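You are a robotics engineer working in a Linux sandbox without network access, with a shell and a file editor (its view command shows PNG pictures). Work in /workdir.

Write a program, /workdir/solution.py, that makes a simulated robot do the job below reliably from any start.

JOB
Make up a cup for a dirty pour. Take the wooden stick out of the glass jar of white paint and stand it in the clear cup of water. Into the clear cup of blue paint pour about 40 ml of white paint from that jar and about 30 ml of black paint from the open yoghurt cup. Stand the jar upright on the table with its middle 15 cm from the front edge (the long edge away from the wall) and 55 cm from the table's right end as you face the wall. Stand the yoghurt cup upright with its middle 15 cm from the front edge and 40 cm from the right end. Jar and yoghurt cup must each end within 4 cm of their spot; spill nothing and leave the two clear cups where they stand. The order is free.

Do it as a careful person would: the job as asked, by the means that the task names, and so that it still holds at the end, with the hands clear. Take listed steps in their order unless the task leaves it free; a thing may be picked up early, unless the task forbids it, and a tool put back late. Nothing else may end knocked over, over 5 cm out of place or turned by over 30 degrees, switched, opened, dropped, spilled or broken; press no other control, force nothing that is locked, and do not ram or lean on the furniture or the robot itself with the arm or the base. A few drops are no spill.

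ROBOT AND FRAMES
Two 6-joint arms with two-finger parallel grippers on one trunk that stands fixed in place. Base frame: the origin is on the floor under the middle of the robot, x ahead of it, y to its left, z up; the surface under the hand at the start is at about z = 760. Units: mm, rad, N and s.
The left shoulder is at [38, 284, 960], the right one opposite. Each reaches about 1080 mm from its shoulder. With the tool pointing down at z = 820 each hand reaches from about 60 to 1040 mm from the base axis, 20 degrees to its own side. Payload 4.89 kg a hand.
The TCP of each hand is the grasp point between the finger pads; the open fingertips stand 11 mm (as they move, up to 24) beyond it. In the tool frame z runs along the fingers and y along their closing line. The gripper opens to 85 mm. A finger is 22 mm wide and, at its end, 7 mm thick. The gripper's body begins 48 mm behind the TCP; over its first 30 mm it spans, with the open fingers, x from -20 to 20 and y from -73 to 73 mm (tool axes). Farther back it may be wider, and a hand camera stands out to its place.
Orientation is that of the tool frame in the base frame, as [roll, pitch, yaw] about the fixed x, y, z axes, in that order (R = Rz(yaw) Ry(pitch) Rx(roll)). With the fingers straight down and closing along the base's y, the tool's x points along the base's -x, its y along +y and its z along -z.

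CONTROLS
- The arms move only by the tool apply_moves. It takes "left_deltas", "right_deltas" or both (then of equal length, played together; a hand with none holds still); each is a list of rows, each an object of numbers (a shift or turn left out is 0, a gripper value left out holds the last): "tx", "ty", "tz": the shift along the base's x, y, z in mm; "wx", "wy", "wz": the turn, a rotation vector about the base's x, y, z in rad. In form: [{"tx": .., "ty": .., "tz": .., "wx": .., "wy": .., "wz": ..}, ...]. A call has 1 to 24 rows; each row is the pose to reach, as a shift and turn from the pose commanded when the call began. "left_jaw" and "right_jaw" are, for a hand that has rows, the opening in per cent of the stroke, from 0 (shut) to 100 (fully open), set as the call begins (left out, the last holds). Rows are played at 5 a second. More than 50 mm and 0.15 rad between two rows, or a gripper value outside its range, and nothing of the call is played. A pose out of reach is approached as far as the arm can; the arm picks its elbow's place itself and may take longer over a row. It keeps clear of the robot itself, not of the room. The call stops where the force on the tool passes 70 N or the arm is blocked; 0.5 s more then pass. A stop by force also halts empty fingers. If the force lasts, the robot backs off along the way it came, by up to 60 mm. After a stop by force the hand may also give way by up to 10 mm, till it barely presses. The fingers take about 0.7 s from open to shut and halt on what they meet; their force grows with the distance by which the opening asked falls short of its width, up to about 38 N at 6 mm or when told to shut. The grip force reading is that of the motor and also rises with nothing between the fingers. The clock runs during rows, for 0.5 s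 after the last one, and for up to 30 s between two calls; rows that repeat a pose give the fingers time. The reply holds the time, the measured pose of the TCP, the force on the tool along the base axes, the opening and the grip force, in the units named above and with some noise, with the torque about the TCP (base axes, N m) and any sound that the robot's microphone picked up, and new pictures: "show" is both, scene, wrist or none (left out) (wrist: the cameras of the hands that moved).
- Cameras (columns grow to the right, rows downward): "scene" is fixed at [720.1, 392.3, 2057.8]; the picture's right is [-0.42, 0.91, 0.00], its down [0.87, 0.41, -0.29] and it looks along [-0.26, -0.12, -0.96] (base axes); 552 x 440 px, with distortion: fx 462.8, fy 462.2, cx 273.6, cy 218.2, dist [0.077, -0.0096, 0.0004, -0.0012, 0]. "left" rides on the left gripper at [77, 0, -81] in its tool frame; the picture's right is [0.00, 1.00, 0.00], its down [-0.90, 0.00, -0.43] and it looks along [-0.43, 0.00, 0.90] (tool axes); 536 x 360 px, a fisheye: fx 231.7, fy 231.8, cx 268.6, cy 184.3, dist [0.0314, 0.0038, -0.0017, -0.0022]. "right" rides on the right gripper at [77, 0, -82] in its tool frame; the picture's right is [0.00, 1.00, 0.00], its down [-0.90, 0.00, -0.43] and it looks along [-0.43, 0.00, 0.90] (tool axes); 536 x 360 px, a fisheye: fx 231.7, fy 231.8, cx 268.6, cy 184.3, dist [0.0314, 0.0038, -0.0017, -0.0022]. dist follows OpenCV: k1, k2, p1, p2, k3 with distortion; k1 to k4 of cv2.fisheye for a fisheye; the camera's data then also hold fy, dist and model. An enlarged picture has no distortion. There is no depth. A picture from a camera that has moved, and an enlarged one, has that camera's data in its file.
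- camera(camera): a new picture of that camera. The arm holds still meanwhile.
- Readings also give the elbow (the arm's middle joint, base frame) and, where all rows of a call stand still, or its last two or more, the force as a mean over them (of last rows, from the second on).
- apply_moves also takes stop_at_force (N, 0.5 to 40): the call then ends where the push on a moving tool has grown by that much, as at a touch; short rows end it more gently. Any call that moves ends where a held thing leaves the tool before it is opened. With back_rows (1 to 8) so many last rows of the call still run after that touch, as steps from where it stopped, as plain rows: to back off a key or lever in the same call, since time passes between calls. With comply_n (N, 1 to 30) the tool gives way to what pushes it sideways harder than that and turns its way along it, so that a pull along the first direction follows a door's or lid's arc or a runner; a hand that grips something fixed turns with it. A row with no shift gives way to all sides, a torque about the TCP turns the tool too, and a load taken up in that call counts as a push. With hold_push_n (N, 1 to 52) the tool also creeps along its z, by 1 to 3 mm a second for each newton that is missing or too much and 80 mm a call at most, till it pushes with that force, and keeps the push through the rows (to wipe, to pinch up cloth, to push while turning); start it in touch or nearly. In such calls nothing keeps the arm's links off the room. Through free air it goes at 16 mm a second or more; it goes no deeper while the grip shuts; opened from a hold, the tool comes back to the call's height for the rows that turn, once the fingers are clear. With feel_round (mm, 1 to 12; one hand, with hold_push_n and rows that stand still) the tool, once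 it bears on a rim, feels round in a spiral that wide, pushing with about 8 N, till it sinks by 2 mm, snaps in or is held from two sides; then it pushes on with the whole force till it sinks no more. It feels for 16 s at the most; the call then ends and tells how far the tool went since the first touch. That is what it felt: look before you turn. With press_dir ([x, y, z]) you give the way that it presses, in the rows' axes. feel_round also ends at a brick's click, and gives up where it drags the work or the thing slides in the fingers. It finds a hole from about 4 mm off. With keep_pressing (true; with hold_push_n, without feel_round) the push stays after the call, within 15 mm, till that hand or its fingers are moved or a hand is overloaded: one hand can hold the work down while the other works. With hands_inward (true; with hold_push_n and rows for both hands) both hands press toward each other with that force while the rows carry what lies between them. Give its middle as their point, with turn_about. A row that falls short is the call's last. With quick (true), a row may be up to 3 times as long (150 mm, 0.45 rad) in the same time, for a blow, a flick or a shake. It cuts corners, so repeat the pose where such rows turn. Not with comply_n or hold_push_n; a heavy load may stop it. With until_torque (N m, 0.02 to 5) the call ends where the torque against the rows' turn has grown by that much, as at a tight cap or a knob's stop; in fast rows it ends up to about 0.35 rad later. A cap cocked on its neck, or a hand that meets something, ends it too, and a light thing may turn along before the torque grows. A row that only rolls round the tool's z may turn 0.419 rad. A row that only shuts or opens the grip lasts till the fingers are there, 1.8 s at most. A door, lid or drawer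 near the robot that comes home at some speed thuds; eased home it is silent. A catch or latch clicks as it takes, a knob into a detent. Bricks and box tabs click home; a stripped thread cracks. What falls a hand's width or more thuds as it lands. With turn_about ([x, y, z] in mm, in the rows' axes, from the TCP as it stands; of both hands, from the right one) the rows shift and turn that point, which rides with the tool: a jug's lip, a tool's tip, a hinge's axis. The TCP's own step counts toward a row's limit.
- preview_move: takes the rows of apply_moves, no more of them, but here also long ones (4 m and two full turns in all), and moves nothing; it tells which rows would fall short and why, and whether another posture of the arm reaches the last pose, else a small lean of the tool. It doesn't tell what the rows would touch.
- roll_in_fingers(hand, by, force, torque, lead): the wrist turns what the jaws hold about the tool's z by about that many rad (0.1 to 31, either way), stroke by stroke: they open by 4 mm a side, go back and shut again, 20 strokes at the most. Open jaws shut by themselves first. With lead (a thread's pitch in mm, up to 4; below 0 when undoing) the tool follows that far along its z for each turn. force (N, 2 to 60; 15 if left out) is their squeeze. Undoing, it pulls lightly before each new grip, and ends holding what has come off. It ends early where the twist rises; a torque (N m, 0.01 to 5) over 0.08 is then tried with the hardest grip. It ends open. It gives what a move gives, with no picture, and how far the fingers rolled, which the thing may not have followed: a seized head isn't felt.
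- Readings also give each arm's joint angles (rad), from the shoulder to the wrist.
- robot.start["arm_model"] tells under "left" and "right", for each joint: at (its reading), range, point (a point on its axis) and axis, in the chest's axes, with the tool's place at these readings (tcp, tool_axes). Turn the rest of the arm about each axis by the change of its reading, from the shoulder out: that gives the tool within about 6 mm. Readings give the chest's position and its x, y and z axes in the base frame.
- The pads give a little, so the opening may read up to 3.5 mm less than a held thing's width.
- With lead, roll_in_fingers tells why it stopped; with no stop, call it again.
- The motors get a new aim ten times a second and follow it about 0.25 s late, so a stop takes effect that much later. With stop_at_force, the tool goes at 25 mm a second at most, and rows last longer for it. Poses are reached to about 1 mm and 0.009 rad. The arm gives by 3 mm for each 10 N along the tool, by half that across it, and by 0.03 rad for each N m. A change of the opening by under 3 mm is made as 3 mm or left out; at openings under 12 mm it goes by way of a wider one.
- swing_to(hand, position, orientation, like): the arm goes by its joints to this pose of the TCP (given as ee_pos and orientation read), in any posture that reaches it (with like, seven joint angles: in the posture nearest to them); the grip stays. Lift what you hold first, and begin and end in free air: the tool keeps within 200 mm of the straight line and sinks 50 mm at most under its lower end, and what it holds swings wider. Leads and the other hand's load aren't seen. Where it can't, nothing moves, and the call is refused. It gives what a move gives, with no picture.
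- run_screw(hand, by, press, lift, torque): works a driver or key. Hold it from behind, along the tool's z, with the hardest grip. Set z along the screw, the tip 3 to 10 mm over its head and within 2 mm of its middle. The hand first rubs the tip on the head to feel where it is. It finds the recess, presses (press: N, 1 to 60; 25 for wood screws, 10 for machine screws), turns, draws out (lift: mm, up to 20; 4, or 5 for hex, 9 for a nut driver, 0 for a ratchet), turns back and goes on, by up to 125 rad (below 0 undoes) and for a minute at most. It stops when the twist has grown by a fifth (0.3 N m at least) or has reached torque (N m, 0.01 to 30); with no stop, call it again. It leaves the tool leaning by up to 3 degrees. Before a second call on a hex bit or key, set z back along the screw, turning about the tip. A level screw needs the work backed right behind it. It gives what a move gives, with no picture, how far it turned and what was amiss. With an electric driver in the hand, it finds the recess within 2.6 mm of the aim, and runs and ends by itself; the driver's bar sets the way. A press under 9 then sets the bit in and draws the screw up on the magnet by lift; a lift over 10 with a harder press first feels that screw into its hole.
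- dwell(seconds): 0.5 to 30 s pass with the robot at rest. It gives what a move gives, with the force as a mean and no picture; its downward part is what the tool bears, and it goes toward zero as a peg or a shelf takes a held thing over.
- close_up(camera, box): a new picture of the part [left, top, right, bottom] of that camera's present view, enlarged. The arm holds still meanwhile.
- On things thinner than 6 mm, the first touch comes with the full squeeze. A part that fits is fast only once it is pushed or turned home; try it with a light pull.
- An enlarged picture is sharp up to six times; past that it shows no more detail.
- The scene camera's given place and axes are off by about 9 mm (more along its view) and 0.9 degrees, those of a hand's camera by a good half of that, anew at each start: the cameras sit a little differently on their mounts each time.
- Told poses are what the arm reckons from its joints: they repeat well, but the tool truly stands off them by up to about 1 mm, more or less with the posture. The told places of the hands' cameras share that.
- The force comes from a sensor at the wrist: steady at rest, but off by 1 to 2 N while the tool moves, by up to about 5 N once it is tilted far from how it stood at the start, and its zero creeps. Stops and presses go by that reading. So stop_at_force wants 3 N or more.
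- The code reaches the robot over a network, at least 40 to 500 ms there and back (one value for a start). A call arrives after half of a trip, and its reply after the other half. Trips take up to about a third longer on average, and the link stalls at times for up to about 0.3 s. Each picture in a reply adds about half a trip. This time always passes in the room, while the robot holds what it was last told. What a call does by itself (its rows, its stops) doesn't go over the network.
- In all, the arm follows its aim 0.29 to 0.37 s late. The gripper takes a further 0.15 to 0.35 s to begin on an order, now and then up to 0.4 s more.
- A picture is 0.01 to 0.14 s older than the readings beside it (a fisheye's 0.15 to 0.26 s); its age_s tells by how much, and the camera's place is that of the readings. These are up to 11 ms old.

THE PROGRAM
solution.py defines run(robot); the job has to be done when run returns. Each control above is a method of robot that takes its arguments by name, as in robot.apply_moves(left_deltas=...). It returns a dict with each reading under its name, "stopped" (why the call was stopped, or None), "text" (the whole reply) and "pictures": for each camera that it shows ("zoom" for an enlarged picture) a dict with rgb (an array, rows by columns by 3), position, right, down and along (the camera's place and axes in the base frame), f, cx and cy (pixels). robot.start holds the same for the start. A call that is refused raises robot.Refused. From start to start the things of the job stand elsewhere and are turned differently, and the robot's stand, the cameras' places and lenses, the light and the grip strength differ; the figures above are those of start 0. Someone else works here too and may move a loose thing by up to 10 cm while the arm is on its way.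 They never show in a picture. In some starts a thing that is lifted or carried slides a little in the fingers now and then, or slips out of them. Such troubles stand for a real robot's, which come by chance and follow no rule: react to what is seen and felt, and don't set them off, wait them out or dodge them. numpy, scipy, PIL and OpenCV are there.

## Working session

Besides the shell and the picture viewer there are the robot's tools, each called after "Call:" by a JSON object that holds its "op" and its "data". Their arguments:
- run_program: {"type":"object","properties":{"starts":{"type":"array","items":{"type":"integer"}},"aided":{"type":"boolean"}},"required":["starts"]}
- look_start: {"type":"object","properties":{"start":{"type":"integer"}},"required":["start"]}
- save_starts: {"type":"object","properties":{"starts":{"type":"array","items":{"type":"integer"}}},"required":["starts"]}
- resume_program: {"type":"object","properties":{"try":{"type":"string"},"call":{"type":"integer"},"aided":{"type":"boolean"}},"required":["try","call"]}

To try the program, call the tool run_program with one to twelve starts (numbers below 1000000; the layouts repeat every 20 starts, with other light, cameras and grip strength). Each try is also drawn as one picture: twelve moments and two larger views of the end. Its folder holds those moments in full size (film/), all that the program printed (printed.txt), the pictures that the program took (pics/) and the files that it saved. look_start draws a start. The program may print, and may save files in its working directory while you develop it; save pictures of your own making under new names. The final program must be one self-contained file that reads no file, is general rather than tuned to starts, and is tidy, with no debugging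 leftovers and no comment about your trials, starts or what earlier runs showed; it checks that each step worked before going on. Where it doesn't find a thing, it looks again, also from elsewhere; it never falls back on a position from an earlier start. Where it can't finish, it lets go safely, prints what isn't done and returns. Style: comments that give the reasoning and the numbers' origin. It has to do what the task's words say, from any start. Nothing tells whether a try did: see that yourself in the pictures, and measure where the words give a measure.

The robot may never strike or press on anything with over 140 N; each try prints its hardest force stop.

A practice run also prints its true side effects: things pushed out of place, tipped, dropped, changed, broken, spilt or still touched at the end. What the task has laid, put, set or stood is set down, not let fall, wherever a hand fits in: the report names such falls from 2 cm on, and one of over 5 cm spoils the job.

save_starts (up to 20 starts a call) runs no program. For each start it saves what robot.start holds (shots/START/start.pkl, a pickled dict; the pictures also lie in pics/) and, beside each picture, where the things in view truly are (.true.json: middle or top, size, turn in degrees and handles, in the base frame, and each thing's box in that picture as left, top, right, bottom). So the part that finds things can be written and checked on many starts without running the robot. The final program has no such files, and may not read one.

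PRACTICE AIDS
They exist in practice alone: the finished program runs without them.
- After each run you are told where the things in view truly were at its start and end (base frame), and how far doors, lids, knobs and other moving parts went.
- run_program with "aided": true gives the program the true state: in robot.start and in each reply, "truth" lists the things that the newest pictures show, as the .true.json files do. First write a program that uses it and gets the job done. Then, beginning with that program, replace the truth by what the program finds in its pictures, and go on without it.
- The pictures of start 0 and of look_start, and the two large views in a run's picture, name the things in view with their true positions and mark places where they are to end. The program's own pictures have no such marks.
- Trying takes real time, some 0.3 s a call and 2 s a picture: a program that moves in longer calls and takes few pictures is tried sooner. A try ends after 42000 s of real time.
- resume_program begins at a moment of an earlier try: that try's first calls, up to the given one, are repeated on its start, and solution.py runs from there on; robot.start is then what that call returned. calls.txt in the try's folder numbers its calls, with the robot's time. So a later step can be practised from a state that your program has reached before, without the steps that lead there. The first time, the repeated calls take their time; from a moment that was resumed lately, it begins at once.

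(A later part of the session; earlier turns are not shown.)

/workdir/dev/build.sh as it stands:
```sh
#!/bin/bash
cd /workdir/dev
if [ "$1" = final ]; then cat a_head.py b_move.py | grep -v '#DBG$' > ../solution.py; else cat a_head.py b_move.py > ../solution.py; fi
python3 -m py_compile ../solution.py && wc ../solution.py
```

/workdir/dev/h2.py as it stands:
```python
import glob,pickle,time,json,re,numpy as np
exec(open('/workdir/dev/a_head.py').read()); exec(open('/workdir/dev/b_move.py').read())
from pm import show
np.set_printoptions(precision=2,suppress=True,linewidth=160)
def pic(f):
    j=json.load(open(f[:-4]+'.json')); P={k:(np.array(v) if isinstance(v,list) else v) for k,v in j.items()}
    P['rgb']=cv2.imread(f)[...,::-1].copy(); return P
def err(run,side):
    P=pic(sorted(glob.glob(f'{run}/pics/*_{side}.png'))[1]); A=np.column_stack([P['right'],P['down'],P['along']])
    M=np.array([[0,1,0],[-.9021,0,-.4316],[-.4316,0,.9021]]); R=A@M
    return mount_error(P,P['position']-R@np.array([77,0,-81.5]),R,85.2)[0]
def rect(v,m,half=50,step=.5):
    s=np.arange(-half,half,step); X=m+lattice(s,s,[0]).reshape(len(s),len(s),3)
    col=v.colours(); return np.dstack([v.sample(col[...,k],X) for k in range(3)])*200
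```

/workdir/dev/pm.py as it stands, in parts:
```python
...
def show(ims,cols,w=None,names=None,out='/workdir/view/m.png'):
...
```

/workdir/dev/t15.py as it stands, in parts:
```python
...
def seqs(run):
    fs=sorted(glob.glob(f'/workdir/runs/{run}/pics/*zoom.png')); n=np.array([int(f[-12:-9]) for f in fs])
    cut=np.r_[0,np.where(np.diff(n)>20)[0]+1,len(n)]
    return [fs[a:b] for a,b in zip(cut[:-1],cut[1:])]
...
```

```bash
cd /workdir; sed -n 1,340p dev/b_move.py
```

```text
# --------------------------------------------------------------------------------------- hands

class Hand:
    """One arm with its gripper and camera, moved to poses (position, axes) of the base frame."""

    def __init__(self, robot, side):
        self.robot, self.side = robot, side
        self.reading = dict(robot.start)
        self.mount_error = np.zeros(6)
        self.held_width = None  # while it holds a thing: the opening under which that is gone

    def pose(self):
        angles = self.reading[self.side + "_orientation"]
        return (np.array(self.reading[self.side + "_ee_pos"], float),
                Rotation.from_euler("xyz", angles).as_matrix())

    def opening(self):
        return self.reading[self.side + "_opening"]

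    def call(self, control, **arguments):
        reply = getattr(self.robot, control)(**arguments)
        self.reading.update(reply)
        if reply.get("stopped"): dbg('STOP', self.reading["t"], self.pose()[0], reply["stopped"][:90])  #DBG
        if "out of reach" in reply["text"]: dbg('SHORT', self.side, self.reading["t"], self.pose()[0], reply["text"].split("out of reach")[1][:150].split("\n")[0])  #DBG
        gone = "left the tool" in (reply.get("stopped") or "")
        if self.held_width is not None and (gone or self.opening() < self.held_width):
            self.held_width = None
            raise Slipped("it slipped out of the fingers")
        return reply

    def rows(self, poses, start):
        """Poses as the shifts and turns from start that the controls take."""
        rows = [np.r_[position - start[0], Rotation.from_matrix(axes @ start[1].T).as_rotvec()]
                for position, axes in poses]
        names = ("tx", "ty", "tz", "wx", "wy", "wz")
        return {self.side + "_deltas": [dict(zip(names, map(float, row))) for row in rows]}

    def follow(self, poses, start=None, opening=None, touch=None):
        """Play the poses, a row each. With touch (N) it stops at that force and says if it did."""
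        options = {} if touch is None else {"stop_at_force": touch}
        if opening is not None:
            options[self.side + "_jaw"] = 100 * opening / STROKE
        start = start or self.pose()
        for first in range(0, len(poses), 24):
            part = poses[first:first + 24]
            stopped = self.call("apply_moves", **self.rows(part, start), **options)["stopped"]
            if stopped and touch is None:
                raise Trouble(f"the {self.side} arm was stopped: {stopped}")
            if stopped:
                return True
            start = part[-1]
        return False

    def move(self, position, axes=None, step=45, turn=0.14, **options):
        """Go straight to a pose, by step mm and turn rad a row at most, and settle for a row."""
        here, now = self.pose()
        spin = Rotation.from_matrix((now if axes is None else axes) @ now.T).as_rotvec()
        count = int(max(np.linalg.norm(position - here) / step, np.linalg.norm(spin) / turn)) + 1
        poses = [(here + share * (position - here), Rotation.from_rotvec(share * spin).as_matrix() @ now)
                 for share in np.r_[np.arange(1, count + 1) / count, 1]]
        return self.follow(poses, **options)

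    def rise(self, height, **options):
        """Go straight up, if the TCP is less than this high over the table."""
        here = self.pose()[0]
        if here[2] < TABLE + height - 5:
            self.move(above(here, height), **options)

    def reaches(self, poses):
        """Whether the arm can go through these poses from where it is."""
        reply = self.robot.preview_move(**self.rows(poses, self.pose()))
        if "every row is in reach" not in reply["text"]: dbg('PREVIEW', reply["text"][:200])  #DBG
        return "every row is in reach" in reply["text"]

    def set_fingers(self, opening):
        """Seven still rows outlast the gripper's delay (0.75 s at most) and its stroke (0.7 s)."""
        self.follow([self.pose()] * 7, opening=opening)

    def grip(self, opening, least, most):
        """Squeeze toward opening; True if the fingers halt on something of the right width."""
        self.set_fingers(opening)
        dbg('grip', self.opening(), self.reading[self.side + "_grip_force"])  #DBG
        if least <= self.opening() <= most:
            self.held_width = min(least, opening + 2)
        return self.held_width is not None

    def let_go(self, opening=STROKE):
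        self.held_width = None
        self.set_fingers(opening)

    def back_off(self, distance):
        """Draw back along the fingers."""
        here, axes = self.pose()
        self.move(here - distance * axes[:, 2], step=15)

    def look(self, box=None):
        """A new view from the hand's camera; with box, an enlarged one of that part."""
        if box is None:
            picture = self.call("camera", camera=self.side)["pictures"][self.side]
        else:
            picture = self.call("close_up", camera=self.side, box=box)["pictures"]["zoom"]
        return View(picture, self.mount_error)

    def look_down(self, place, height, heading=70):
        """A view from straight over a place. The heading keeps the wrist's last joint in range."""
        self.move(*camera_pose(above(place, 0), height, heading, 90 - CAMERA_LEAN))
        return self.look()


def clearance(position, axes, things):
    """The least gap between the open gripper and things, taken as upright cylinders."""
    fingers = lattice((-11, 11), (-50, 50), (11, -10, -30))
    links = lattice((-20, 20), np.linspace(-73, 73, 9), (-48, -78))
    wrist = lattice((-45, 0), (-45, 0, 45), (-90, -120))
    points = position + np.vstack([fingers, links, wrist]) @ axes.T
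    gaps = [np.maximum(np.linalg.norm(points[:, :2] - thing.place, axis=1) - thing.radius,
                       points[:, 2] - TABLE - thing.height).min()
            for thing in things if thing.place is not None]
    return min(gaps, default=np.inf)


# ----------------------------------------------------------------------------------------- job

class Vessel(Thing):
    """A thing to pour from, with the way that it is gripped and poured."""

    def __init__(self, *thing, amount, spot, mouth, outline, lead, ml_per_degree, grip, widths, square):
        super().__init__(*thing)
        self.amount, self.spot = amount, spot      # ml; (from the front edge, from the right end)
        self.mouth = mouth                         # radius of the mouth's sharpest edge
        self.outline = outline                     # (depth under the mouth, radius), from the lip
        self.lead = lead                           # how far past the cup's middle the lip belongs
        self.ml_per_degree = ml_per_degree         # what more tilt gives once the paint runs
        self.grip_height, self.grip_depth = grip   # the TCP: so far past the axis at that height
        self.widths = widths                       # opening to ask; least and most when held
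        self.square = square                       # whether it is held by the flats of a flange
        self.to_pour, self.poured = True, 0.0
        self.pitch = self.in_hand = None           # tool pitch that has it upright; the mouth's middle
        self.first_hold = None                     # these two as they were when it was gripped

    def grip_pose(self, place, heading, pitch):
        axes = tool(heading, pitch)
        return above(place, self.grip_height) + self.grip_depth * axes[:, 2], axes

    def upright_pose(self, place, lift, heading):
        """The tool pose that holds it upright with its foot this high over a place."""
        axes = tool(heading, self.pitch)
        return above(place, lift + self.height) - axes @ self.in_hand, axes

    def pouring_pose(self, cup, heading, tilt):
        """The tool pose that holds it tilted with its lip over the cup, as low as the rim allows."""
        forward, axis, spout = (direction(heading, rise) for rise in (0, 90 - tilt, -tilt))
        lip = self.outline[0, 1] * spout
        underside = self.outline[:, 1:] * spout - self.outline[:, :1] * axis - lip
        over_cup = underside @ forward + self.lead > -CUP_RIM - 5
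        gap = np.interp(tilt, (30, 70), (24, 12))  # room for a turn of 10 degrees in the fingers
        mouth = above(cup, CUP_HEIGHT + gap - underside[over_cup, 2].min()) + self.lead * forward - lip
        axes = tool(heading, self.pitch + tilt)
        return mouth - axes @ self.in_hand, axes


class Job:
    PARK = np.array([380.0, 560.0, 1120.0])  # the left hand, out of the right one's way
    # Stands for the survey, from the table's corner; the first four cover the middle of its reach.
    STANDS = ((290, 270), (520, 330), (480, 560), (210, 670),
              (230, 480), (250, 80), (520, 110), (640, 500), (420, 760), (200, 820))
    # Pairs of close views, from a thing's place. They keep it off the fingers, give the stick
    # its depth, and the second pair sees round the ceiling lamps' glare on a liquid.
    CLOSE_VIEWS = (((-65, -40), (35, -40)), ((-30, -90), (-10, 10)))
    READY_TILT = 30                          # neither vessel runs at 30 unless three quarters full

    def __init__(self, robot):
        self.hand, self.watcher = Hand(robot, "right"), Hand(robot, "left")
        self.corner = self.table_heading = None
        self.stick_in_jar = True  # till it is known to be elsewhere
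        self.blue = Thing("cup of blue paint", blue_score, 33, 0.35, CUP_RIM, CUP_HEIGHT)
        self.water = Thing("cup of water", water_score, 45, 0.25, CUP_RIM, CUP_HEIGHT)
        # The white paint clings to the jar's neck and falls 13 behind the lip, hence the lead.
        self.jar = Vessel(
            "jar", jar_score, 84, 0.42, 32.5, 84, amount=40, spot=(150, 550), mouth=27,
            outline=np.array([(0, 24)] + [(d, 28 if d < 17 else 32.5) for d in range(85)]),
            lead=7, ml_per_degree=4.0, grip=(52, -1), widths=(50, 60, 68), square=False)
        # The yoghurt cup is thin and gives: 58 asks for a squeeze of only 10 to 17 N. It is taken
        # deep in the fingers, so that its flange may slide by 25 and still be held.
        self.yoghurt = Vessel(
            "yoghurt cup", yoghurt_score, 56, 0.5, 39, 56, amount=30, spot=(150, 400), mouth=26.8,
            outline=np.array([(d, 33 if d < 3 else 28) for d in range(57)]),
            lead=9, ml_per_degree=2.0, grip=(54, 5), widths=(58, 59.3, 67), square=True)
        self.things = (self.blue, self.water, self.jar, self.yoghurt)

    def on_table(self, from_front, from_right):
        turn = self.table_heading
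        return (self.corner + from_front * direction(turn) + from_right * direction(turn + 90))[:2]

    # -------------------------------------------------------------------------------- looking

    def get_ready(self):
        """Calibrate both hand cameras over the table's front strip, find its corner, look round."""
        for hand, side in ((self.watcher, 1), (self.hand, -1)):
            for x, y in ((420, 330), (480, 260), (380, 400), (520, 420)):
                picture = hand.look_down((x, side * y), 400, heading=180).picture
                hand.mount_error, edges_seen = mount_error(picture, *hand.pose(), hand.opening())
                dbg('mount', hand.mount_error[:3], edges_seen)  #DBG
                table = hand is self.watcher or table_corner(View(picture, hand.mount_error))
                if edges_seen > 0.7 and table:  # a fit to one finger alone gives 0.6
                    break
            else:
                raise Trouble("the table's edges or the fingers could not be made out")
        self.corner, self.table_heading = table
        self.watcher.move(self.PARK, tool(180, 90))
        dbg('corner', table)  #DBG
        self.survey(self.things)

    def survey(self, things):
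        """Note the likeliest place of each thing, from more stands while one is missing."""
        best = dict.fromkeys(things, 0.0)
        for count, stand in enumerate(self.STANDS, 1):
            view = self.hand.look_down(self.on_table(*stand), 370)
            for thing in things:
                place, score = thing.locate([view], view.position, 300)
                if score > max(best[thing], thing.least_score):
                    thing.place, best[thing] = place, score
            if count >= 4 and all(best[thing] > thing.least_score + 0.1 for thing in things):
                break
        dbg('survey', [(t.name, t.place, round(float(s), 2)) for t, s in best.items()])  #DBG

    def look_closely(self, thing, offsets):
        """Two close views of a thing, renewing its place; None if it isn't within 130 of it."""
        for _ in range(3):
            views = [self.hand.look_down(thing.place + offset, 290) for offset in offsets]
            place, score = thing.locate(views, thing.place, 130)
            dbg('close', thing.name, place, round(score, 2))  #DBG
            if score < thing.least_score:
                return None
            shift, thing.place = apart(place, thing.place), place
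            if shift < 25:
                return views
        return None

    def find(self, thing):
        """Close views of a thing where it stands now, searching the table anew if need be."""
        self.hand.rise(180)
        for searched in (False, True):
            if searched:
                thing.place = None
                self.survey([thing])
            for offsets in self.CLOSE_VIEWS if thing.place is not None else ():
                views = self.look_closely(thing, offsets)
                if views:
                    return views
        raise Trouble(f"the {thing.name} was not found")

    def still_there(self, thing):
        """Whether a new view shows the thing at its place: someone may have moved it."""
        place, score = thing.locate([self.hand.look()], thing.place, 130)
        dbg('still', thing.name, place - thing.place, round(score, 2))  #DBG
        return score > 0.8 * thing.least_score and apart(place, thing.place) < 6

    def find_from_here(self, thing, offsets):
        """Renew a cup's place with the hand full, shifting it level while the cup doesn't show."""
        here = self.hand.pose()[0]
        for x, y in offsets:
            if x or y:
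                self.hand.move(here + (x, y, 0), step=20)
            place, score = thing.locate([self.hand.look()], thing.place, 130)
            dbg('here', thing.name, place - thing.place, round(score, 2))  #DBG
            if score > thing.least_score:
                shift, thing.place = apart(place, thing.place), place
                return shift
        raise Trouble(f"the {thing.name} was not found")

    def post_watcher(self, target, distance, heading, dip, half):
        """Aim the left camera at a point, from that heading and dip degrees up. Returns the box,
        half pixels to each side of the point, to enlarge."""
        position, axes = camera_pose(target, distance, heading, 180 - dip - CAMERA_LEAN)
        self.watcher.move(above(position, 320), axes)
        self.watcher.move(position, axes)
        column, row = map(int, self.watcher.look().pixels(target))
        return [column - half, row - half, column + half, row + half]

    def park_watcher(self):
        self.watcher.rise(300)
        self.watcher.move(self.PARK, tool(180, 90))

    # ---------------------------------------------------------------------------------- stick

    def find_stick(self, vessel, rim_radius):
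        """The top end and direction of the stick if it stands in this vessel, else None."""
        stick = fit_stick(self.find(vessel), above(vessel.place, vessel.height), rim_radius)
        if stick is None:
            views = self.look_closely(vessel, self.CLOSE_VIEWS[1])
            stick = views and fit_stick(views, above(vessel.place, vessel.height), rim_radius)
        return stick

    def draw_stick(self, top, along):
        """Pinch the stick's end by its faces and pull it out along itself. True if it came."""
        lean = np.degrees(np.arctan2(along[1], along[0]))
        axes = frame(direction((lean + 25) % 180 + 65), -along)  # across it, in the wrist's range
        self.hand.move(top + 70 * along, axes, opening=34)
        if not self.still_there(self.jar):
            return False
        self.hand.move(top - 10 * along, step=15)  # the fingertips stay 12 short of the jar's rim
        if not self.hand.grip(0, 0.7, 9):
            self.hand.let_go(34)
            self.hand.back_off(80)
            return False
        self.stick_in_jar = False
        self.hand.move(top + 110 * along, step=10)  # 94 of it were inside
        return True

    def stick_pose(self, hold, length, rise=90, back=0):
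        """The tool pose that has the stick, if it were this long past the fingertips, standing on
        the water cup's floor (3 thick). It rises at that angle from so far behind the middle."""
        shift, turn = hold
        across = 180 if turn > -5 else 90  # so that the hand leans toward its shoulder, in reach
        along = direction(across + 90, rise)
        unturn = Rotation.from_euler("y", -turn, degrees=True).as_matrix()
        axes = frame(direction(across), -along) @ unturn
        foot = above(self.water.place, 3) - back * direction(across + 90)
        return foot + length * along - axes @ (shift, 0, FINGERTIPS), axes

    def dip_stick(self):
        """Lower the stick to the water cup's floor, lean it to the rim and let it go.

        A turn of 15 degrees in the fingers would make it miss the cup. So the other hand looks at
        it first, and it is let go only once it has felt the floor.
        """
        over_cup = 235, 75, 28  # its tip is then over the cup's middle, 20 or more over the rim
        for _ in range(4):
            self.hand.move(*self.stick_pose((0, 0), *over_cup), step=25, turn=0.12)
            position, axes = self.hand.pose()
            box = self.post_watcher(position + 70 * axes[:, 2], 300, 90, 40, 70)
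            hold = fit_held_stick(self.watcher.look(box), position, axes) or (0, 0)
            self.park_watcher()
            if self.find_from_here(self.water, ((0, 0), (-50, 0), (0, -60), (50, 0), (0, 60))) > 15:
                continue
            over, inside = self.stick_pose(hold, *over_cup), self.stick_pose(hold, 142)
            if not self.hand.reaches([over, inside]):
```

```bash
cd /workdir; sed -n 340,645p dev/b_move.py
```

```text
            if not self.hand.reaches([over, inside]):
                raise Trouble("the cup of water is out of reach")
            self.hand.move(*over, step=25, turn=0.1)
            self.hand.move(*inside, step=15)
            # Of its 140, 106 are past the fingertips, and up to 130 if it has slid.
            if self.hand.move(*self.stick_pose(hold, 92), step=2, touch=3):
                break
            self.hand.move(*over, step=15)
        else:
            raise Trouble("the water cup's floor was not felt")
        length = self.hand.pose()[0][2] - self.stick_pose(hold, 0)[0][2]
        dbg('stick length', length)  #DBG
        self.hand.move(*self.stick_pose(hold, length + 5), step=8)
        # It comes to rest at 55 degrees; at 65 it is still clear of the rim and has little way left.
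        self.hand.move(*self.stick_pose(hold, length + 2, 65, 14), step=8, turn=0.06)
        self.hand.let_go(30)
        self.hand.back_off(70)

    def stand_stick(self):
        """Bring the stick over to the water, anew if it falls back, till it is seen to stand there."""
        for _ in range(5):
            self.find(self.water)
            stick = self.find_stick(self.jar, 24)
            if stick is None:
                raise Trouble("the stick was not found in the jar")
            self.stick_in_jar = True
            try:
                if not self.draw_stick(*stick):
                    continue
                self.dip_stick()
            except Trouble as trouble:
                print(f"The stick: {trouble}.")
                self.clear_hand()
            self.hand.let_go()
            if self.find_stick(self.water, CUP_RIM - 2.5):
                return
        raise Trouble("the stick could not be brought over")

    # -------------------------------------------------------------------------------- vessels

    def best_approach(self, vessel, place, choices):
        """The first (heading, pitch) that the arm reaches with 8 of room, else the roomiest."""
        others = [thing for thing in self.things if thing is not vessel]

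        def room(choice):
            return min(8, clearance(*vessel.grip_pose(place, *choice), others))

        for choice in sorted(choices, key=room, reverse=True):
            position, axes = vessel.grip_pose(place, *choice)
            if self.hand.reaches([(position - 100 * axes[:, 2], axes), (position, axes)]):
                dbg('approach', choice, clearance(position, axes, others))  #DBG
                return choice
        raise Trouble(f"the {vessel.name} or its spot is out of reach")

    def take(self, vessel, views):
        """Grip a vessel from behind and lift it. False if it wasn't where it had been seen.

        The fingers slant down by 50 degrees: the wrist then stays over all that stands about, the
        camera looks into the mouth, and tilting the hand further forward pours.
        """
        headings = (50, 65, 35, 80, 95, 110)
        if vessel.square:
            flats = [flange_heading(view, above(vessel.place, vessel.height)) for view in views]
            flat = np.degrees(np.angle(np.exp(4j * np.radians(flats)).sum())) / 4
            flat = (flat - 25) % 90 + 25
            dbg('flats', flats, flat)  #DBG
            headings = flat + np.array([-2, 5, -10, 15, -20, 25, -30])  # a skew cup turns in the grip
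        choices = [(heading, pitch) for heading in headings for pitch in (49, 42)]
        heading, vessel.pitch = self.best_approach(vessel, vessel.place, choices)
        position, axes = vessel.grip_pose(vessel.place, heading, vessel.pitch)
        before = position - 100 * axes[:, 2]
        self.hand.move(before + 70 * UP, axes, opening=STROKE)
        self.hand.move(before)
        if not self.still_there(vessel):
            return False
        self.hand.move(position, axes, step=15)
        mouth = above(vessel.place, vessel.height)
        shift, sure = fit_mouth(self.hand.look(), mouth, np.eye(3), vessel.mouth)
        dbg('at', shift, round(sure, 2))  #DBG
        if sure < LEAST_MOUTH or np.linalg.norm(shift[:2]) > 7 or not self.hand.grip(*vessel.widths):
            self.hand.let_go()
            self.hand.back_off(100)
            return False
        vessel.in_hand = axes.T @ (mouth + shift * (1, 1, 0) - position)
        vessel.first_hold = vessel.pitch, vessel.in_hand
        self.hand.move(position + OVERHEAD * UP - 15 * direction(heading), step=10)
        return True

    def check_hold(self, vessel, heading):
        """Measure where the mouth is in the hand, since the vessel may have slid.

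        Where the jar's mouth has come toward the hand, the jar has shifted or has swung about the
        pads; the picture doesn't tell which. Pitching the tool by half that swing leaves it within
        some 5 degrees of upright either way.
        """
        view = self.hand.look()
        position, axes = self.hand.pose()
        tilted = axes @ tool(heading, vessel.pitch).T
        shift, sure = fit_mouth(view, position + axes @ vessel.in_hand, tilted, vessel.mouth)
        if sure > LEAST_MOUTH:
            vessel.in_hand = vessel.in_hand + axes.T @ tilted @ shift
        pitch, in_hand = vessel.first_hold
        forward = (tool(0, pitch) @ (vessel.in_hand - in_hand))[0]
        rise = (tool(0, pitch) @ (vessel.in_hand - in_hand))[2]  #DBG
        if not vessel.square:
            swing = np.degrees(np.arctan2(-forward, vessel.height - vessel.grip_height))
            vessel.pitch = pitch + np.clip(swing / 2, 0, 10)
        dbg('hold', shift, round(sure, 2), self.hand.opening(), 'total', round(forward, 1), round(rise, 1), 'pitch', round(vessel.pitch, 1))  #DBG

    def carry(self, vessel, place, heading):
        self.hand.move(*vessel.upright_pose(place, OVERHEAD, heading), step=20, turn=0.06)

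    def tip(self, vessel, heading, old, new, rate):
        """Change the tilt over the blue cup, by rate degrees a row at most."""
        count = int(abs(new - old) / rate) + 1
        poses = [vessel.pouring_pose(self.blue.place, heading, tilt)
                 for tilt in np.linspace(old, new, count + 1)]
        self.hand.follow(poses[1:], start=poses[0])

    def bring_over_cup(self, vessel, heading):
        """Hold the vessel ready over the blue cup, which is looked for again on the way there."""
        back, side = -direction(heading)[:2], direction(heading + 90)[:2]
        for _ in range(4):
            self.carry(vessel, self.blue.place + 110 * back, heading)
            self.check_hold(vessel, heading)
            self.find_from_here(self.blue, (0 * back, 70 * back, 70 * side, -70 * side))
            self.carry(vessel, self.blue.place + 20 * back, heading)
            self.hand.move(*vessel.pouring_pose(self.blue.place, heading, 0), step=10)
            self.tip(vessel, heading, 0, self.READY_TILT, 3)
            self.check_hold(vessel, heading)
            place, score = self.blue.locate([self.hand.look()], self.blue.place, 130)
            dbg('ready', place - self.blue.place, round(score, 2))  #DBG
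            if score > 0.8 * self.blue.least_score and apart(place, self.blue.place) < 8:
                self.blue.place = place
                self.hand.move(*vessel.pouring_pose(place, heading, self.READY_TILT), step=5)
                return
            self.straighten(vessel, heading)
        raise Trouble("the cup of blue paint would not stay in view")

    def straighten(self, vessel, heading):
        """Come up from the cup, with the vessel upright."""
        self.carry(vessel, self.hand.pose()[0], heading)

    def meter(self, vessel, heading, most_tilt, box):
        """Tilt on in small steps, reading the level after each, until the amount is in the cup.

        The paint is thick and lags: after a step it runs on for some 2.5 s. So a step asks for only
        0.6 of what will be missing then, and the vessel is tipped back 0.7 s of flow early.
        """
        untouched = not (self.jar.poured or self.yoghurt.poured)
        gauge = Gauge(self.watcher.look(box), self.blue.place, untouched)
        before = cup_volume(gauge.level) - vessel.poured

        def read(expected=0.0):
            """Renew the amount poured; False if it is unknown. Once the paint is seen to run, the
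            ml expected from the tilt stand in for a level that two views don't show."""
            if not any(gauge.update(self.watcher.look(box)) for _ in range(2)):
                dbg('  unreadable', np.round(gauge.last, 2))  #DBG
                if vessel.poured < 3:
                    return False
                gauge.level += expected / (cup_volume(gauge.level + 1) - cup_volume(gauge.level))
            self.blue.circle_height = gauge.line
            vessel.poured = cup_volume(gauge.level) - before
            return True

        tilt = self.READY_TILT
        for _ in range(3):  # a pour that falls short is topped up
            if not read():
                raise Trouble("the level in the blue cup could not be read")
            if vessel.poured > ENOUGH * vessel.amount or tilt >= most_tilt:
                return
            tilt, flow = max(self.READY_TILT, tilt - 2), 0.0
            self.tip(vessel, heading, self.READY_TILT, tilt, 2)
            try:
                while tilt < most_tilt and vessel.poured + 0.7 * flow < vessel.amount:
                    had, then = vessel.poured, self.hand.reading["t"]
                    missing = vessel.amount + 2 - had - 2.5 * flow  # 2 over, so as not to creep up
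                    step = np.clip(0.6 * missing / vessel.ml_per_degree, 0, 1.5)
                    self.tip(vessel, heading, tilt, tilt + step, 3)
                    tilt += step
                    if not read((2.5 * flow + step * vessel.ml_per_degree) / 2):
                        break
                    flow = max(0.0, (vessel.poured - had) / (self.hand.reading["t"] - then))
                    if vessel.poured > 0.5: dbg(f'  t {self.hand.reading["t"]:.1f} tilt {tilt:.1f} ml {vessel.poured:.1f} flow {flow:.1f} op {self.hand.opening()}', np.round(gauge.last, 1))  #DBG
            finally:
                if self.hand.held_width is not None:
                    self.tip(vessel, heading, tilt, self.READY_TILT, 7)
            self.hand.call("dwell", seconds=2)
        read()

    def pouring_heading(self, vessel):
        """The heading along which the arm can tilt the vessel furthest over the cup, and how far."""
        for most_tilt in (110, 100, 90, 80):
            for heading in (65, 55, 75, 45, 85):
                if self.hand.reaches([vessel.pouring_pose(self.blue.place, heading, tilt)
                                      for tilt in range(0, most_tilt + 1, 10)]):
                    dbg('pour', heading, most_tilt)  #DBG
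                    return heading, most_tilt
        raise Trouble("the cup of blue paint is out of reach")

    def pour(self, vessel):
        heading, most_tilt = self.pouring_heading(vessel)
        self.bring_over_cup(vessel, heading)
        try:
            # From here the camera sees under the vessel, and its hand is over the stick.
            box = self.post_watcher(above(self.blue.place, 45), 370, 122, 26, 45)
            if not self.still_there(self.blue):
                raise Trouble("the cup of blue paint was moved")
            self.meter(vessel, heading, most_tilt, box)
            dbg('  settled', round(self.blue.circle_height, 1), round(vessel.poured, 1))  #DBG
            vessel.to_pour = False
            self.tip(vessel, heading, self.READY_TILT, 0, 3)  # its last drips go into the cup
            self.hand.call("dwell", seconds=3)
        finally:
            self.park_watcher()
            if self.hand.held_width is not None:
                self.straighten(vessel, heading)

    def free_place(self, vessel):
        """The vessel's spot, or up to 20 beside it where a neighbour leaves under 20 of room."""
        shifts = lattice(range(-20, 21, 2), range(-20, 21, 2))
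        shifts = shifts[np.linalg.norm(shifts, axis=1) <= 20]
        places = self.on_table(*vessel.spot) + shifts
        gaps = [np.linalg.norm(places - thing.place, axis=1) - thing.radius - vessel.radius
                for thing in self.things if thing is not vessel and thing.place is not None]
        room = np.min(gaps, axis=0, initial=20)
        return places[np.argmax(room - 0.1 * np.linalg.norm(shifts, axis=1))]

    def set_down(self, vessel, place):
        """Lower the vessel until it bears on the table, and only then let go."""
        choices = [(heading, vessel.pitch) for heading in (70, 55, 85, 40, 100, 115)]
        heading, _ = self.best_approach(vessel, place, choices)
        self.carry(vessel, place, heading)
        self.check_hold(vessel, heading)
        self.hand.move(*vessel.upright_pose(place, 15, heading), step=15)
        touched = self.hand.move(*vessel.upright_pose(place, -15, heading), step=2, touch=4)
        dbg('touch', touched, self.hand.pose()[0] - vessel.upright_pose(place, 0, heading)[0])  #DBG
        self.hand.let_go()
        vessel.place = place
        self.hand.back_off(100)

    def use(self, vessel):
        """Pour from a vessel and stand it on its spot, taking it anew while either is left to do."""
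        for _ in range(6):
            views = self.find(vessel)
            if not vessel.to_pour and apart(vessel.place, self.on_table(*vessel.spot)) < 28:
                return
            try:
                if not self.take(vessel, views):
                    continue
                try:
                    if vessel.to_pour:
                        self.pour(vessel)
                finally:
                    if self.hand.held_width is not None:
                        self.set_down(vessel, self.free_place(vessel))
            except Trouble as trouble:
                print(f"The {vessel.name}: {trouble}.")
                if isinstance(trouble, Slipped):
                    vessel.place = self.hand.pose()[0][:2]
                self.clear_hand()
                vessel.to_pour = vessel.to_pour and vessel.poured < ENOUGH * vessel.amount
                if vessel.to_pour:
                    self.find(self.blue)
        raise Trouble("it failed time and again")

    def clear_hand(self):
        """After a mishap: lower what is still held till it bears, let go and draw away."""
        if self.hand.held_width is not None:
            self.hand.held_width = None
            self.hand.move(above(self.hand.pose()[0], 20), step=5, touch=4)
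        self.hand.let_go()
        self.hand.back_off(100)

    def attempt(self, task, step, *arguments):
        """Do a step of the job; where it can't be done, say so and free the hand. True if done."""
        try:
            step(*arguments)
            return True
        except (Trouble, self.hand.robot.Refused) as trouble:
            print(f"Not done: {task} ({trouble}).")
        with suppress(Trouble, self.hand.robot.Refused):
            self.clear_hand()
        return False


def run(robot):
    np.set_printoptions(precision=1, suppress=True, linewidth=160)  #DBG
    job = Job(robot)
    if not job.attempt("the whole job", job.get_ready):
        return
    job.attempt("standing the stick in the water", job.stand_stick)
    vessels = [job.yoghurt, job.jar]  # black first: its level is hard to see once white is in
    if job.stick_in_jar:
        print("Not done: pouring from the jar and moving it, since the stick may be in it.")
        vessels.remove(job.jar)
    vessels = [vessel for vessel in vessels
               if job.attempt(f"pouring from the {vessel.name} and placing it", job.use, vessel)]
    for vessel in vessels[:-1]:  # it may have been moved since
        job.attempt(f"placing the {vessel.name}", job.use, vessel)
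    job.attempt("raising the hand", job.hand.rise, 250)
    for vessel in vessels:
        off = apart(vessel.place, job.on_table(*vessel.spot))
        verdict = "Done" if abs(vessel.poured / vessel.amount - 1) < 0.25 else "Not done as asked"
        print(f"{verdict}: {vessel.poured:.0f} ml of {vessel.amount} poured from the {vessel.name}, "
              f"which stands {off:.0f} mm from its spot.")
```

```bash
cd /workdir; dev/build.sh; for s in 35 59 45; do echo == $s; grep -E "^  |^gauge" runs/019_start$s/dbg.txt | cut -c1-110; done
```

```text
 1142  7249 59334 ../solution.py
== 35
gauge [-0.8 -0.5] 34.5 0.77
  t 150.2 tilt 49.5 ml 7.9 flow 4.6 op 61.2 [36.1  0.5 33.1  0. ]
  t 151.8 tilt 51.0 ml 11.1 flow 2.0 op 61.2 [37.2  0.6 37.4  0.5]
  t 153.7 tilt 52.5 ml 14.6 flow 1.9 op 61.2 [38.6  0.6 38.6  0.7]
  t 155.6 tilt 54.0 ml 17.5 flow 1.5 op 61.2 [39.5  0.5 39.8  0.8]
  t 157.5 tilt 55.5 ml 20.3 flow 1.5 op 61.2 [40.9  0.5 40.5  0.8]
  t 159.5 tilt 57.0 ml 23.8 flow 1.8 op 61.2 [41.8  0.6 42.1  0.7]
  t 161.4 tilt 58.1 ml 25.7 flow 1.0 op 61.2 [42.5  0.5 42.7  0.7]
  t 163.3 tilt 59.3 ml 28.0 flow 1.2 op 61.2 [43.6  0.7 43.2  0.8]
  t 165.3 tilt 59.6 ml 30.8 flow 1.4 op 61.2 [43.9  0.6 44.4  0.9]
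  settled 44.8 30.5
gauge [-0.8 -0.5] 44.9 0.68
  t 296.8 tilt 61.5 ml 8.2 flow 3.9 op 64.4 [47.3  0.6 48.1  0.8]
  t 298.7 tilt 63.0 ml 12.5 flow 2.3 op 64.4 [48.8  0.6 49.5  0.6]
  t 300.7 tilt 64.5 ml 17.4 flow 2.4 op 64.4 [51.1  0.6 50.4  0.9]
  t 302.6 tilt 66.0 ml 23.5 flow 3.2 op 64.4 [52.4  0.8 53.2  0.7]
  t 304.5 tilt 67.5 ml 28.8 flow 2.8 op 64.4 [54.7  0.7 54.3  0.8]
  t 306.4 tilt 68.4 ml 34.3 flow 2.9 op 64.4 [56.2  0.8 56.3  0.8]
  t 308.4 tilt 68.5 ml 38.4 flow 2.0 op 64.4 [57.4  0.9 57.6  0.9]
  t 310.2 tilt 68.5 ml 42.2 flow 2.1 op 64.4 [58.7  0.9 60.6  0.4]
  settled 58.7 46.1
== 59
gauge [0. 0.] 34.6 0.82
  t 147.0 tilt 57.0 ml 0.5 flow 0.3 op 61.2 [33.4  0.7 33.2  0. ]
  t 148.5 tilt 58.5 ml 6.3 flow 3.8 op 61.2 [35.6  0.6 37.1  0.2]
  t 150.1 tilt 60.0 ml 10.3 flow 2.5 op 61.2 [36.9  0.6 37.3  0.7]
  t 151.8 tilt 61.5 ml 12.0 flow 1.0 op 61.2 [37.9  0.5 37.6  0.7]
  t 153.5 tilt 63.0 ml 15.0 flow 1.7 op 61.2 [38.7  0.6 39.   0.7]
  t 155.2 tilt 64.5 ml 16.8 flow 1.1 op 61.2 [39.6  0.4 39.4  0.7]
  t 156.8 tilt 66.0 ml 19.3 flow 1.5 op 61.2 [40.1  0.4 40.4  0.6]
  t 158.5 tilt 67.5 ml 21.8 flow 1.5 op 61.2 [41.1  0.7 41.5  0.5]
  t 160.1 tilt 69.0 ml 24.6 flow 1.7 op 61.2 [42.3  0.7 41.1  0.5]
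  t 161.8 tilt 69.9 ml 28.0 flow 2.0 op 61.2 [42.6  0.6 43.5  0.5]
  t 163.5 tilt 69.9 ml 28.0 flow 0.0 op 61.2 [43.5  0.6 43.5  0.5]
  t 165.2 tilt 71.1 ml 28.0 flow 0.0 op 61.2 [43.5  0.6 43.1  0.8]
  t 166.8 tilt 72.3 ml 28.0 flow 0.0 op 61.2 [43.5  0.6 43.1  0.8]
  t 168.5 tilt 73.5 ml 28.0 flow 0.0 op 61.2 [43.5  0.6 43.1  0.8]
  t 170.2 tilt 74.8 ml 28.0 flow 0.0 op 61.2 [43.4  0.6 43.1  0.8]
  t 171.8 tilt 76.0 ml 28.5 flow 0.4 op 61.2 [43.5  0.6 43.7  0.8]
  t 173.5 tilt 76.7 ml 28.5 flow 0.0 op 61.2 [43.5  0.6 44.9  0.4]
  t 175.2 tilt 77.8 ml 28.5 flow 0.0 op 61.2 [43.5  0.6 45.7  0.5]
  t 176.8 tilt 78.8 ml 35.5 flow 4.3 op 61.2 [43.4  0.6 46.1  0.5]
  settled 43.5 35.5
gauge [0. 0.] 43.7 0.68
  t 261.6 tilt 33.0 ml 0.6 flow 0.2 op 64.0 [43.7  0.7 43.9  1. ]
  t 263.4 tilt 34.5 ml 0.6 flow 0.0 op 64.0 [43.7  0.7 43.9  1. ]
  t 265.1 tilt 36.0 ml 0.6 flow 0.0 op 64.0 [43.6  0.7 43.9  1. ]
  t 268.5 tilt 39.0 ml 0.6 flow 0.2 op 64.0 [43.8  0.7 43.9  1. ]
  t 270.1 tilt 40.5 ml 0.6 flow 0.0 op 64.0 [43.6  0.7 43.9  1. ]
  t 271.8 tilt 42.0 ml 0.6 flow 0.0 op 64.0 [43.8  0.7 43.9  1. ]
  t 273.4 tilt 43.5 ml 0.6 flow 0.0 op 64.0 [43.7  0.7 43.9  1. ]
  t 275.1 tilt 45.0 ml 0.6 flow 0.0 op 64.0 [43.7  0.7 43.9  1. ]
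  t 276.8 tilt 46.5 ml 0.6 flow 0.0 op 64.0 [43.7  0.7 43.9  1. ]
  t 278.5 tilt 48.0 ml 0.6 flow 0.0 op 64.0 [43.6  0.7 43.9  1. ]
  t 281.9 tilt 51.0 ml 0.6 flow 0.2 op 64.0 [43.8  0.7 43.9  1. ]
  t 283.5 tilt 52.5 ml 0.6 flow 0.0 op 64.0 [43.7  0.7 43.9  1. ]
  t 287.1 tilt 55.5 ml 0.6 flow 0.2 op 64.0 [43.6  0.7 43.9  1. ]
  t 288.8 tilt 57.0 ml 0.6 flow 0.0 op 64.0 [43.7  0.7 43.9  1. ]
  t 290.5 tilt 58.5 ml 0.6 flow 0.0 op 64.0 [43.7  0.7 43.9  1. ]
  t 292.3 tilt 60.0 ml 0.6 flow 0.0 op 64.0 [43.8  0.7 43.9  1. ]
  t 294.1 tilt 61.5 ml 9.7 flow 5.1 op 64.0 [47.6  0.6 46.5  0.8]
  t 295.8 tilt 63.0 ml 16.7 flow 4.1 op 64.0 [49.7  0.5 49.1  0.8]
  t 297.6 tilt 64.5 ml 21.5 flow 2.7 op 64.0 [51.1  0.7 50.9  0.6]
  t 299.2 tilt 66.0 ml 26.2 flow 2.9 op 64.0 [52.5  0.7 52.6  0.7]
  t 300.8 tilt 67.3 ml 31.4 flow 3.2 op 64.0 [54.3  0.7 54.2  0.8]
  t 302.5 tilt 67.6 ml 38.3 flow 4.0 op 64.0 [56.1  0.8 56.7  0.8]
  settled 57.5 39.7
== 45
gauge [0.4 0.3] 35.0 0.7
  t 145.0 tilt 55.5 ml 1.0 flow 0.7 op 61.2 [34.   0.6 33.6  0. ]
  t 146.4 tilt 57.0 ml 7.4 flow 4.5 op 61.2 [36.4  0.5 35.5  0.2]
  t 148.1 tilt 58.5 ml 11.3 flow 2.3 op 61.2 [37.7  0.6 38.   0.8]
  t 149.8 tilt 60.0 ml 14.3 flow 1.8 op 61.2 [39.1  0.6 38.9  0.9]
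  t 151.5 tilt 61.5 ml 17.5 flow 1.9 op 61.2 [40.1  0.6 40.2  0.9]
  t 153.2 tilt 63.0 ml 19.9 flow 1.4 op 61.2 [41.   0.5 40.   0.3]
  t 154.9 tilt 64.5 ml 26.1 flow 3.6 op 61.2 [41.5  0.6 43.2  0.6]
  t 156.6 tilt 64.5 ml 25.2 flow 0.0 op 61.2 [42.7  0.7 43.1  0.7]
  t 158.3 tilt 66.0 ml 27.8 flow 1.5 op 61.2 [42.7  0.6 43.8  1. ]
  t 160.1 tilt 66.1 ml 27.4 flow 0.0 op 61.2 [43.6  0.5 43.7  0.9]
  t 161.7 tilt 67.5 ml 29.7 flow 1.4 op 61.2 [44.   0.6 44.5  0.9]
  settled 43.6 27.9
gauge [0. 0.] 44.4 0.68
  t 287.4 tilt 67.5 ml 5.8 flow 3.4 op 64.4 [45.7  0.6 47.1  0.9]
  t 289.1 tilt 69.0 ml 13.6 flow 4.6 op 64.4 [49.3  0.6 48.8  0.8]
  t 290.8 tilt 70.5 ml 21.5 flow 4.7 op 64.4 [51.7  0.7 51.6  0.9]
  t 292.5 tilt 71.8 ml 26.3 flow 2.8 op 64.4 [53.1  0.6 53.4  0.9]
  t 294.2 tilt 73.1 ml 31.3 flow 2.9 op 64.4 [54.5  0.7 55.1  0.9]
  t 295.8 tilt 73.6 ml 35.2 flow 2.4 op 64.4 [56.3  0.7 55.8  1. ]
  t 297.5 tilt 73.7 ml 38.6 flow 2.0 op 64.4 [57.1  0.8 57.2  0.9]
  t 299.2 tilt 73.7 ml 41.4 flow 1.7 op 64.4 [58.1  0.8 57.9  0.8]
  settled 58.8 42.8
```

```bash
cd /workdir; cat dev/chk.py; cat dev/chk2.py; ls runs/019_start45; ls runs/019_start45/film
```

```text
# per run: zoom before white, mid white, after white, mid black, after black; plus rectified top view round the blue cup at the end
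from t15 import *
import sys
rows=[]
for run in sys.argv[1:]:
    run=run.rstrip('/').split('/')[-1]; S=seqs(run); W,B=S[0],S[-1]
    fs=[W[0],W[-4],W[-1],B[-4],B[-1]]
    ims=[cv2.resize(pic(f)['rgb'],(300,300),interpolation=cv2.INTER_AREA) for f in fs]
    cv2.putText(ims[0],run,(4,16),0,.55,(255,0,0),1)
    rows.append(np.hstack(ims))
show([np.vstack(rows)],1)
# rectified top views at the end: blue cup (from the last views that show it)
from h2 import *
import sys
out=[];names=[]
for run in sys.argv[1:]:
    e=err(run,'right'); d=open(run+'/dbg.txt').read()
    c=np.array([float(x) for x in re.search(r"blue paint', array\(\[\s*([-\d.]+)\s*,\s*([-\d.]+)",d).groups()])
    L=float(re.findall(r'settled ([\d.]+)',d)[-1])
    fs=sorted(glob.glob(run+'/pics/*_right.png'))[-5:]
    for f in fs:
        v=View(pic(f),e); out.append(rect(v,above(c,L),70,.5)); names.append(f[-26:].replace('/pics',''))
show(out,5,300,names)
calls.txt
dbg.txt
film
film.png
pics
printed.txt
solution.py
00_0s.png
01_20s.png
02_47s.png
03_64s.png
04_88s.png
05_109s.png
06_136s.png
07_160s.png
08_201s.png
09_240s.png
10_298s.png
11_346s.png
```

```bash
cd /workdir/dev; cat t15.py | head -40; python3 - <<'E'
from t15 import *
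S=seqs('019_start59')
print([len(s) for s in S]); print(S[0][-16:])
B=S[0][-15:]
ims=[cv2.resize(pic(f)['rgb'],(300,300),interpolation=cv2.INTER_AREA) for f in B]
show(ims,5,300,[f[-12:] for f in B])
E
```

```text
from h2 import *
RUNS={'011_start12':(583,-223),'011_start13':(620,-272),'011_start14':(609,-220),'011_start15':(546,-280),'012_start17':(660,-157),'012_start18':(655,-215),'012_start24':(615,-204),'012_start30':(670,-172),'013_start20':(518,-296),'013_start21':(590,-260),'013_start22':(602,-326),'013_start38':(655,-215)}
def seqs(run):
    fs=sorted(glob.glob(f'/workdir/runs/{run}/pics/*zoom.png')); n=np.array([int(f[-12:-9]) for f in fs])
    cut=np.r_[0,np.where(np.diff(n)>20)[0]+1,len(n)]
    return [fs[a:b] for a,b in zip(cut[:-1],cut[1:])]
if __name__=='__main__':
  for which in (0,1):
    rows=[]
    for run,c in RUNS.items():
        e=err('/workdir/runs/'+run,'left'); S=seqs(run)[which]; c=np.array(c,float); strip=[]
        for k,f in enumerate(S):
            v=View(pic(f),e); col=v.colours()
            side=direction(np.degrees(np.arctan2(*(c-v.position[:2])[::-1]))-90)
            u=np.arange(-24,12,1.); z=np.arange(125,28,-.6)
            P=above(c,0)+u[None,:,None]*-side+z[:,None,None]*UP
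            P=above(c,0)+(u[None,:,None]+6)*side+z[:,None,None]*UP
            strip.append(np.dstack([v.sample(col[...,j],P) for j in range(3)])*220)
        a=(16 if which==0 else 11)+3
        strip=(strip+[strip[0]*0]*60)[a+(4 if which==0 else 0):][:26]
        rows.append(np.hstack([cv2.resize(s,(60,162)) for s in strip]))
    show([np.vstack(rows)],1,out=f'/workdir/view/m{which}.png')
[39, 29]
['/workdir/runs/019_start59/pics/136_zoom.png', '/workdir/runs/019_start59/pics/139_zoom.png', '/workdir/runs/019_start59/pics/141_zoom.png', '/workdir/runs/019_start59/pics/143_zoom.png', '/workdir/runs/019_start59/pics/145_zoom.png', '/workdir/runs/019_start59/pics/147_zoom.png', '/workdir/runs/019_start59/pics/150_zoom.png', '/workdir/runs/019_start59/pics/152_zoom.png', '/workdir/runs/019_start59/pics/154_zoom.png', '/workdir/runs/019_start59/pics/156_zoom.png', '/workdir/runs/019_start59/pics/158_zoom.png', '/workdir/runs/019_start59/pics/160_zoom.png', '/workdir/runs/019_start59/pics/163_zoom.png', '/workdir/runs/019_start59/pics/165_zoom.png', '/workdir/runs/019_start59/pics/167_zoom.png', '/workdir/runs/019_start59/pics/171_zoom.png']
```

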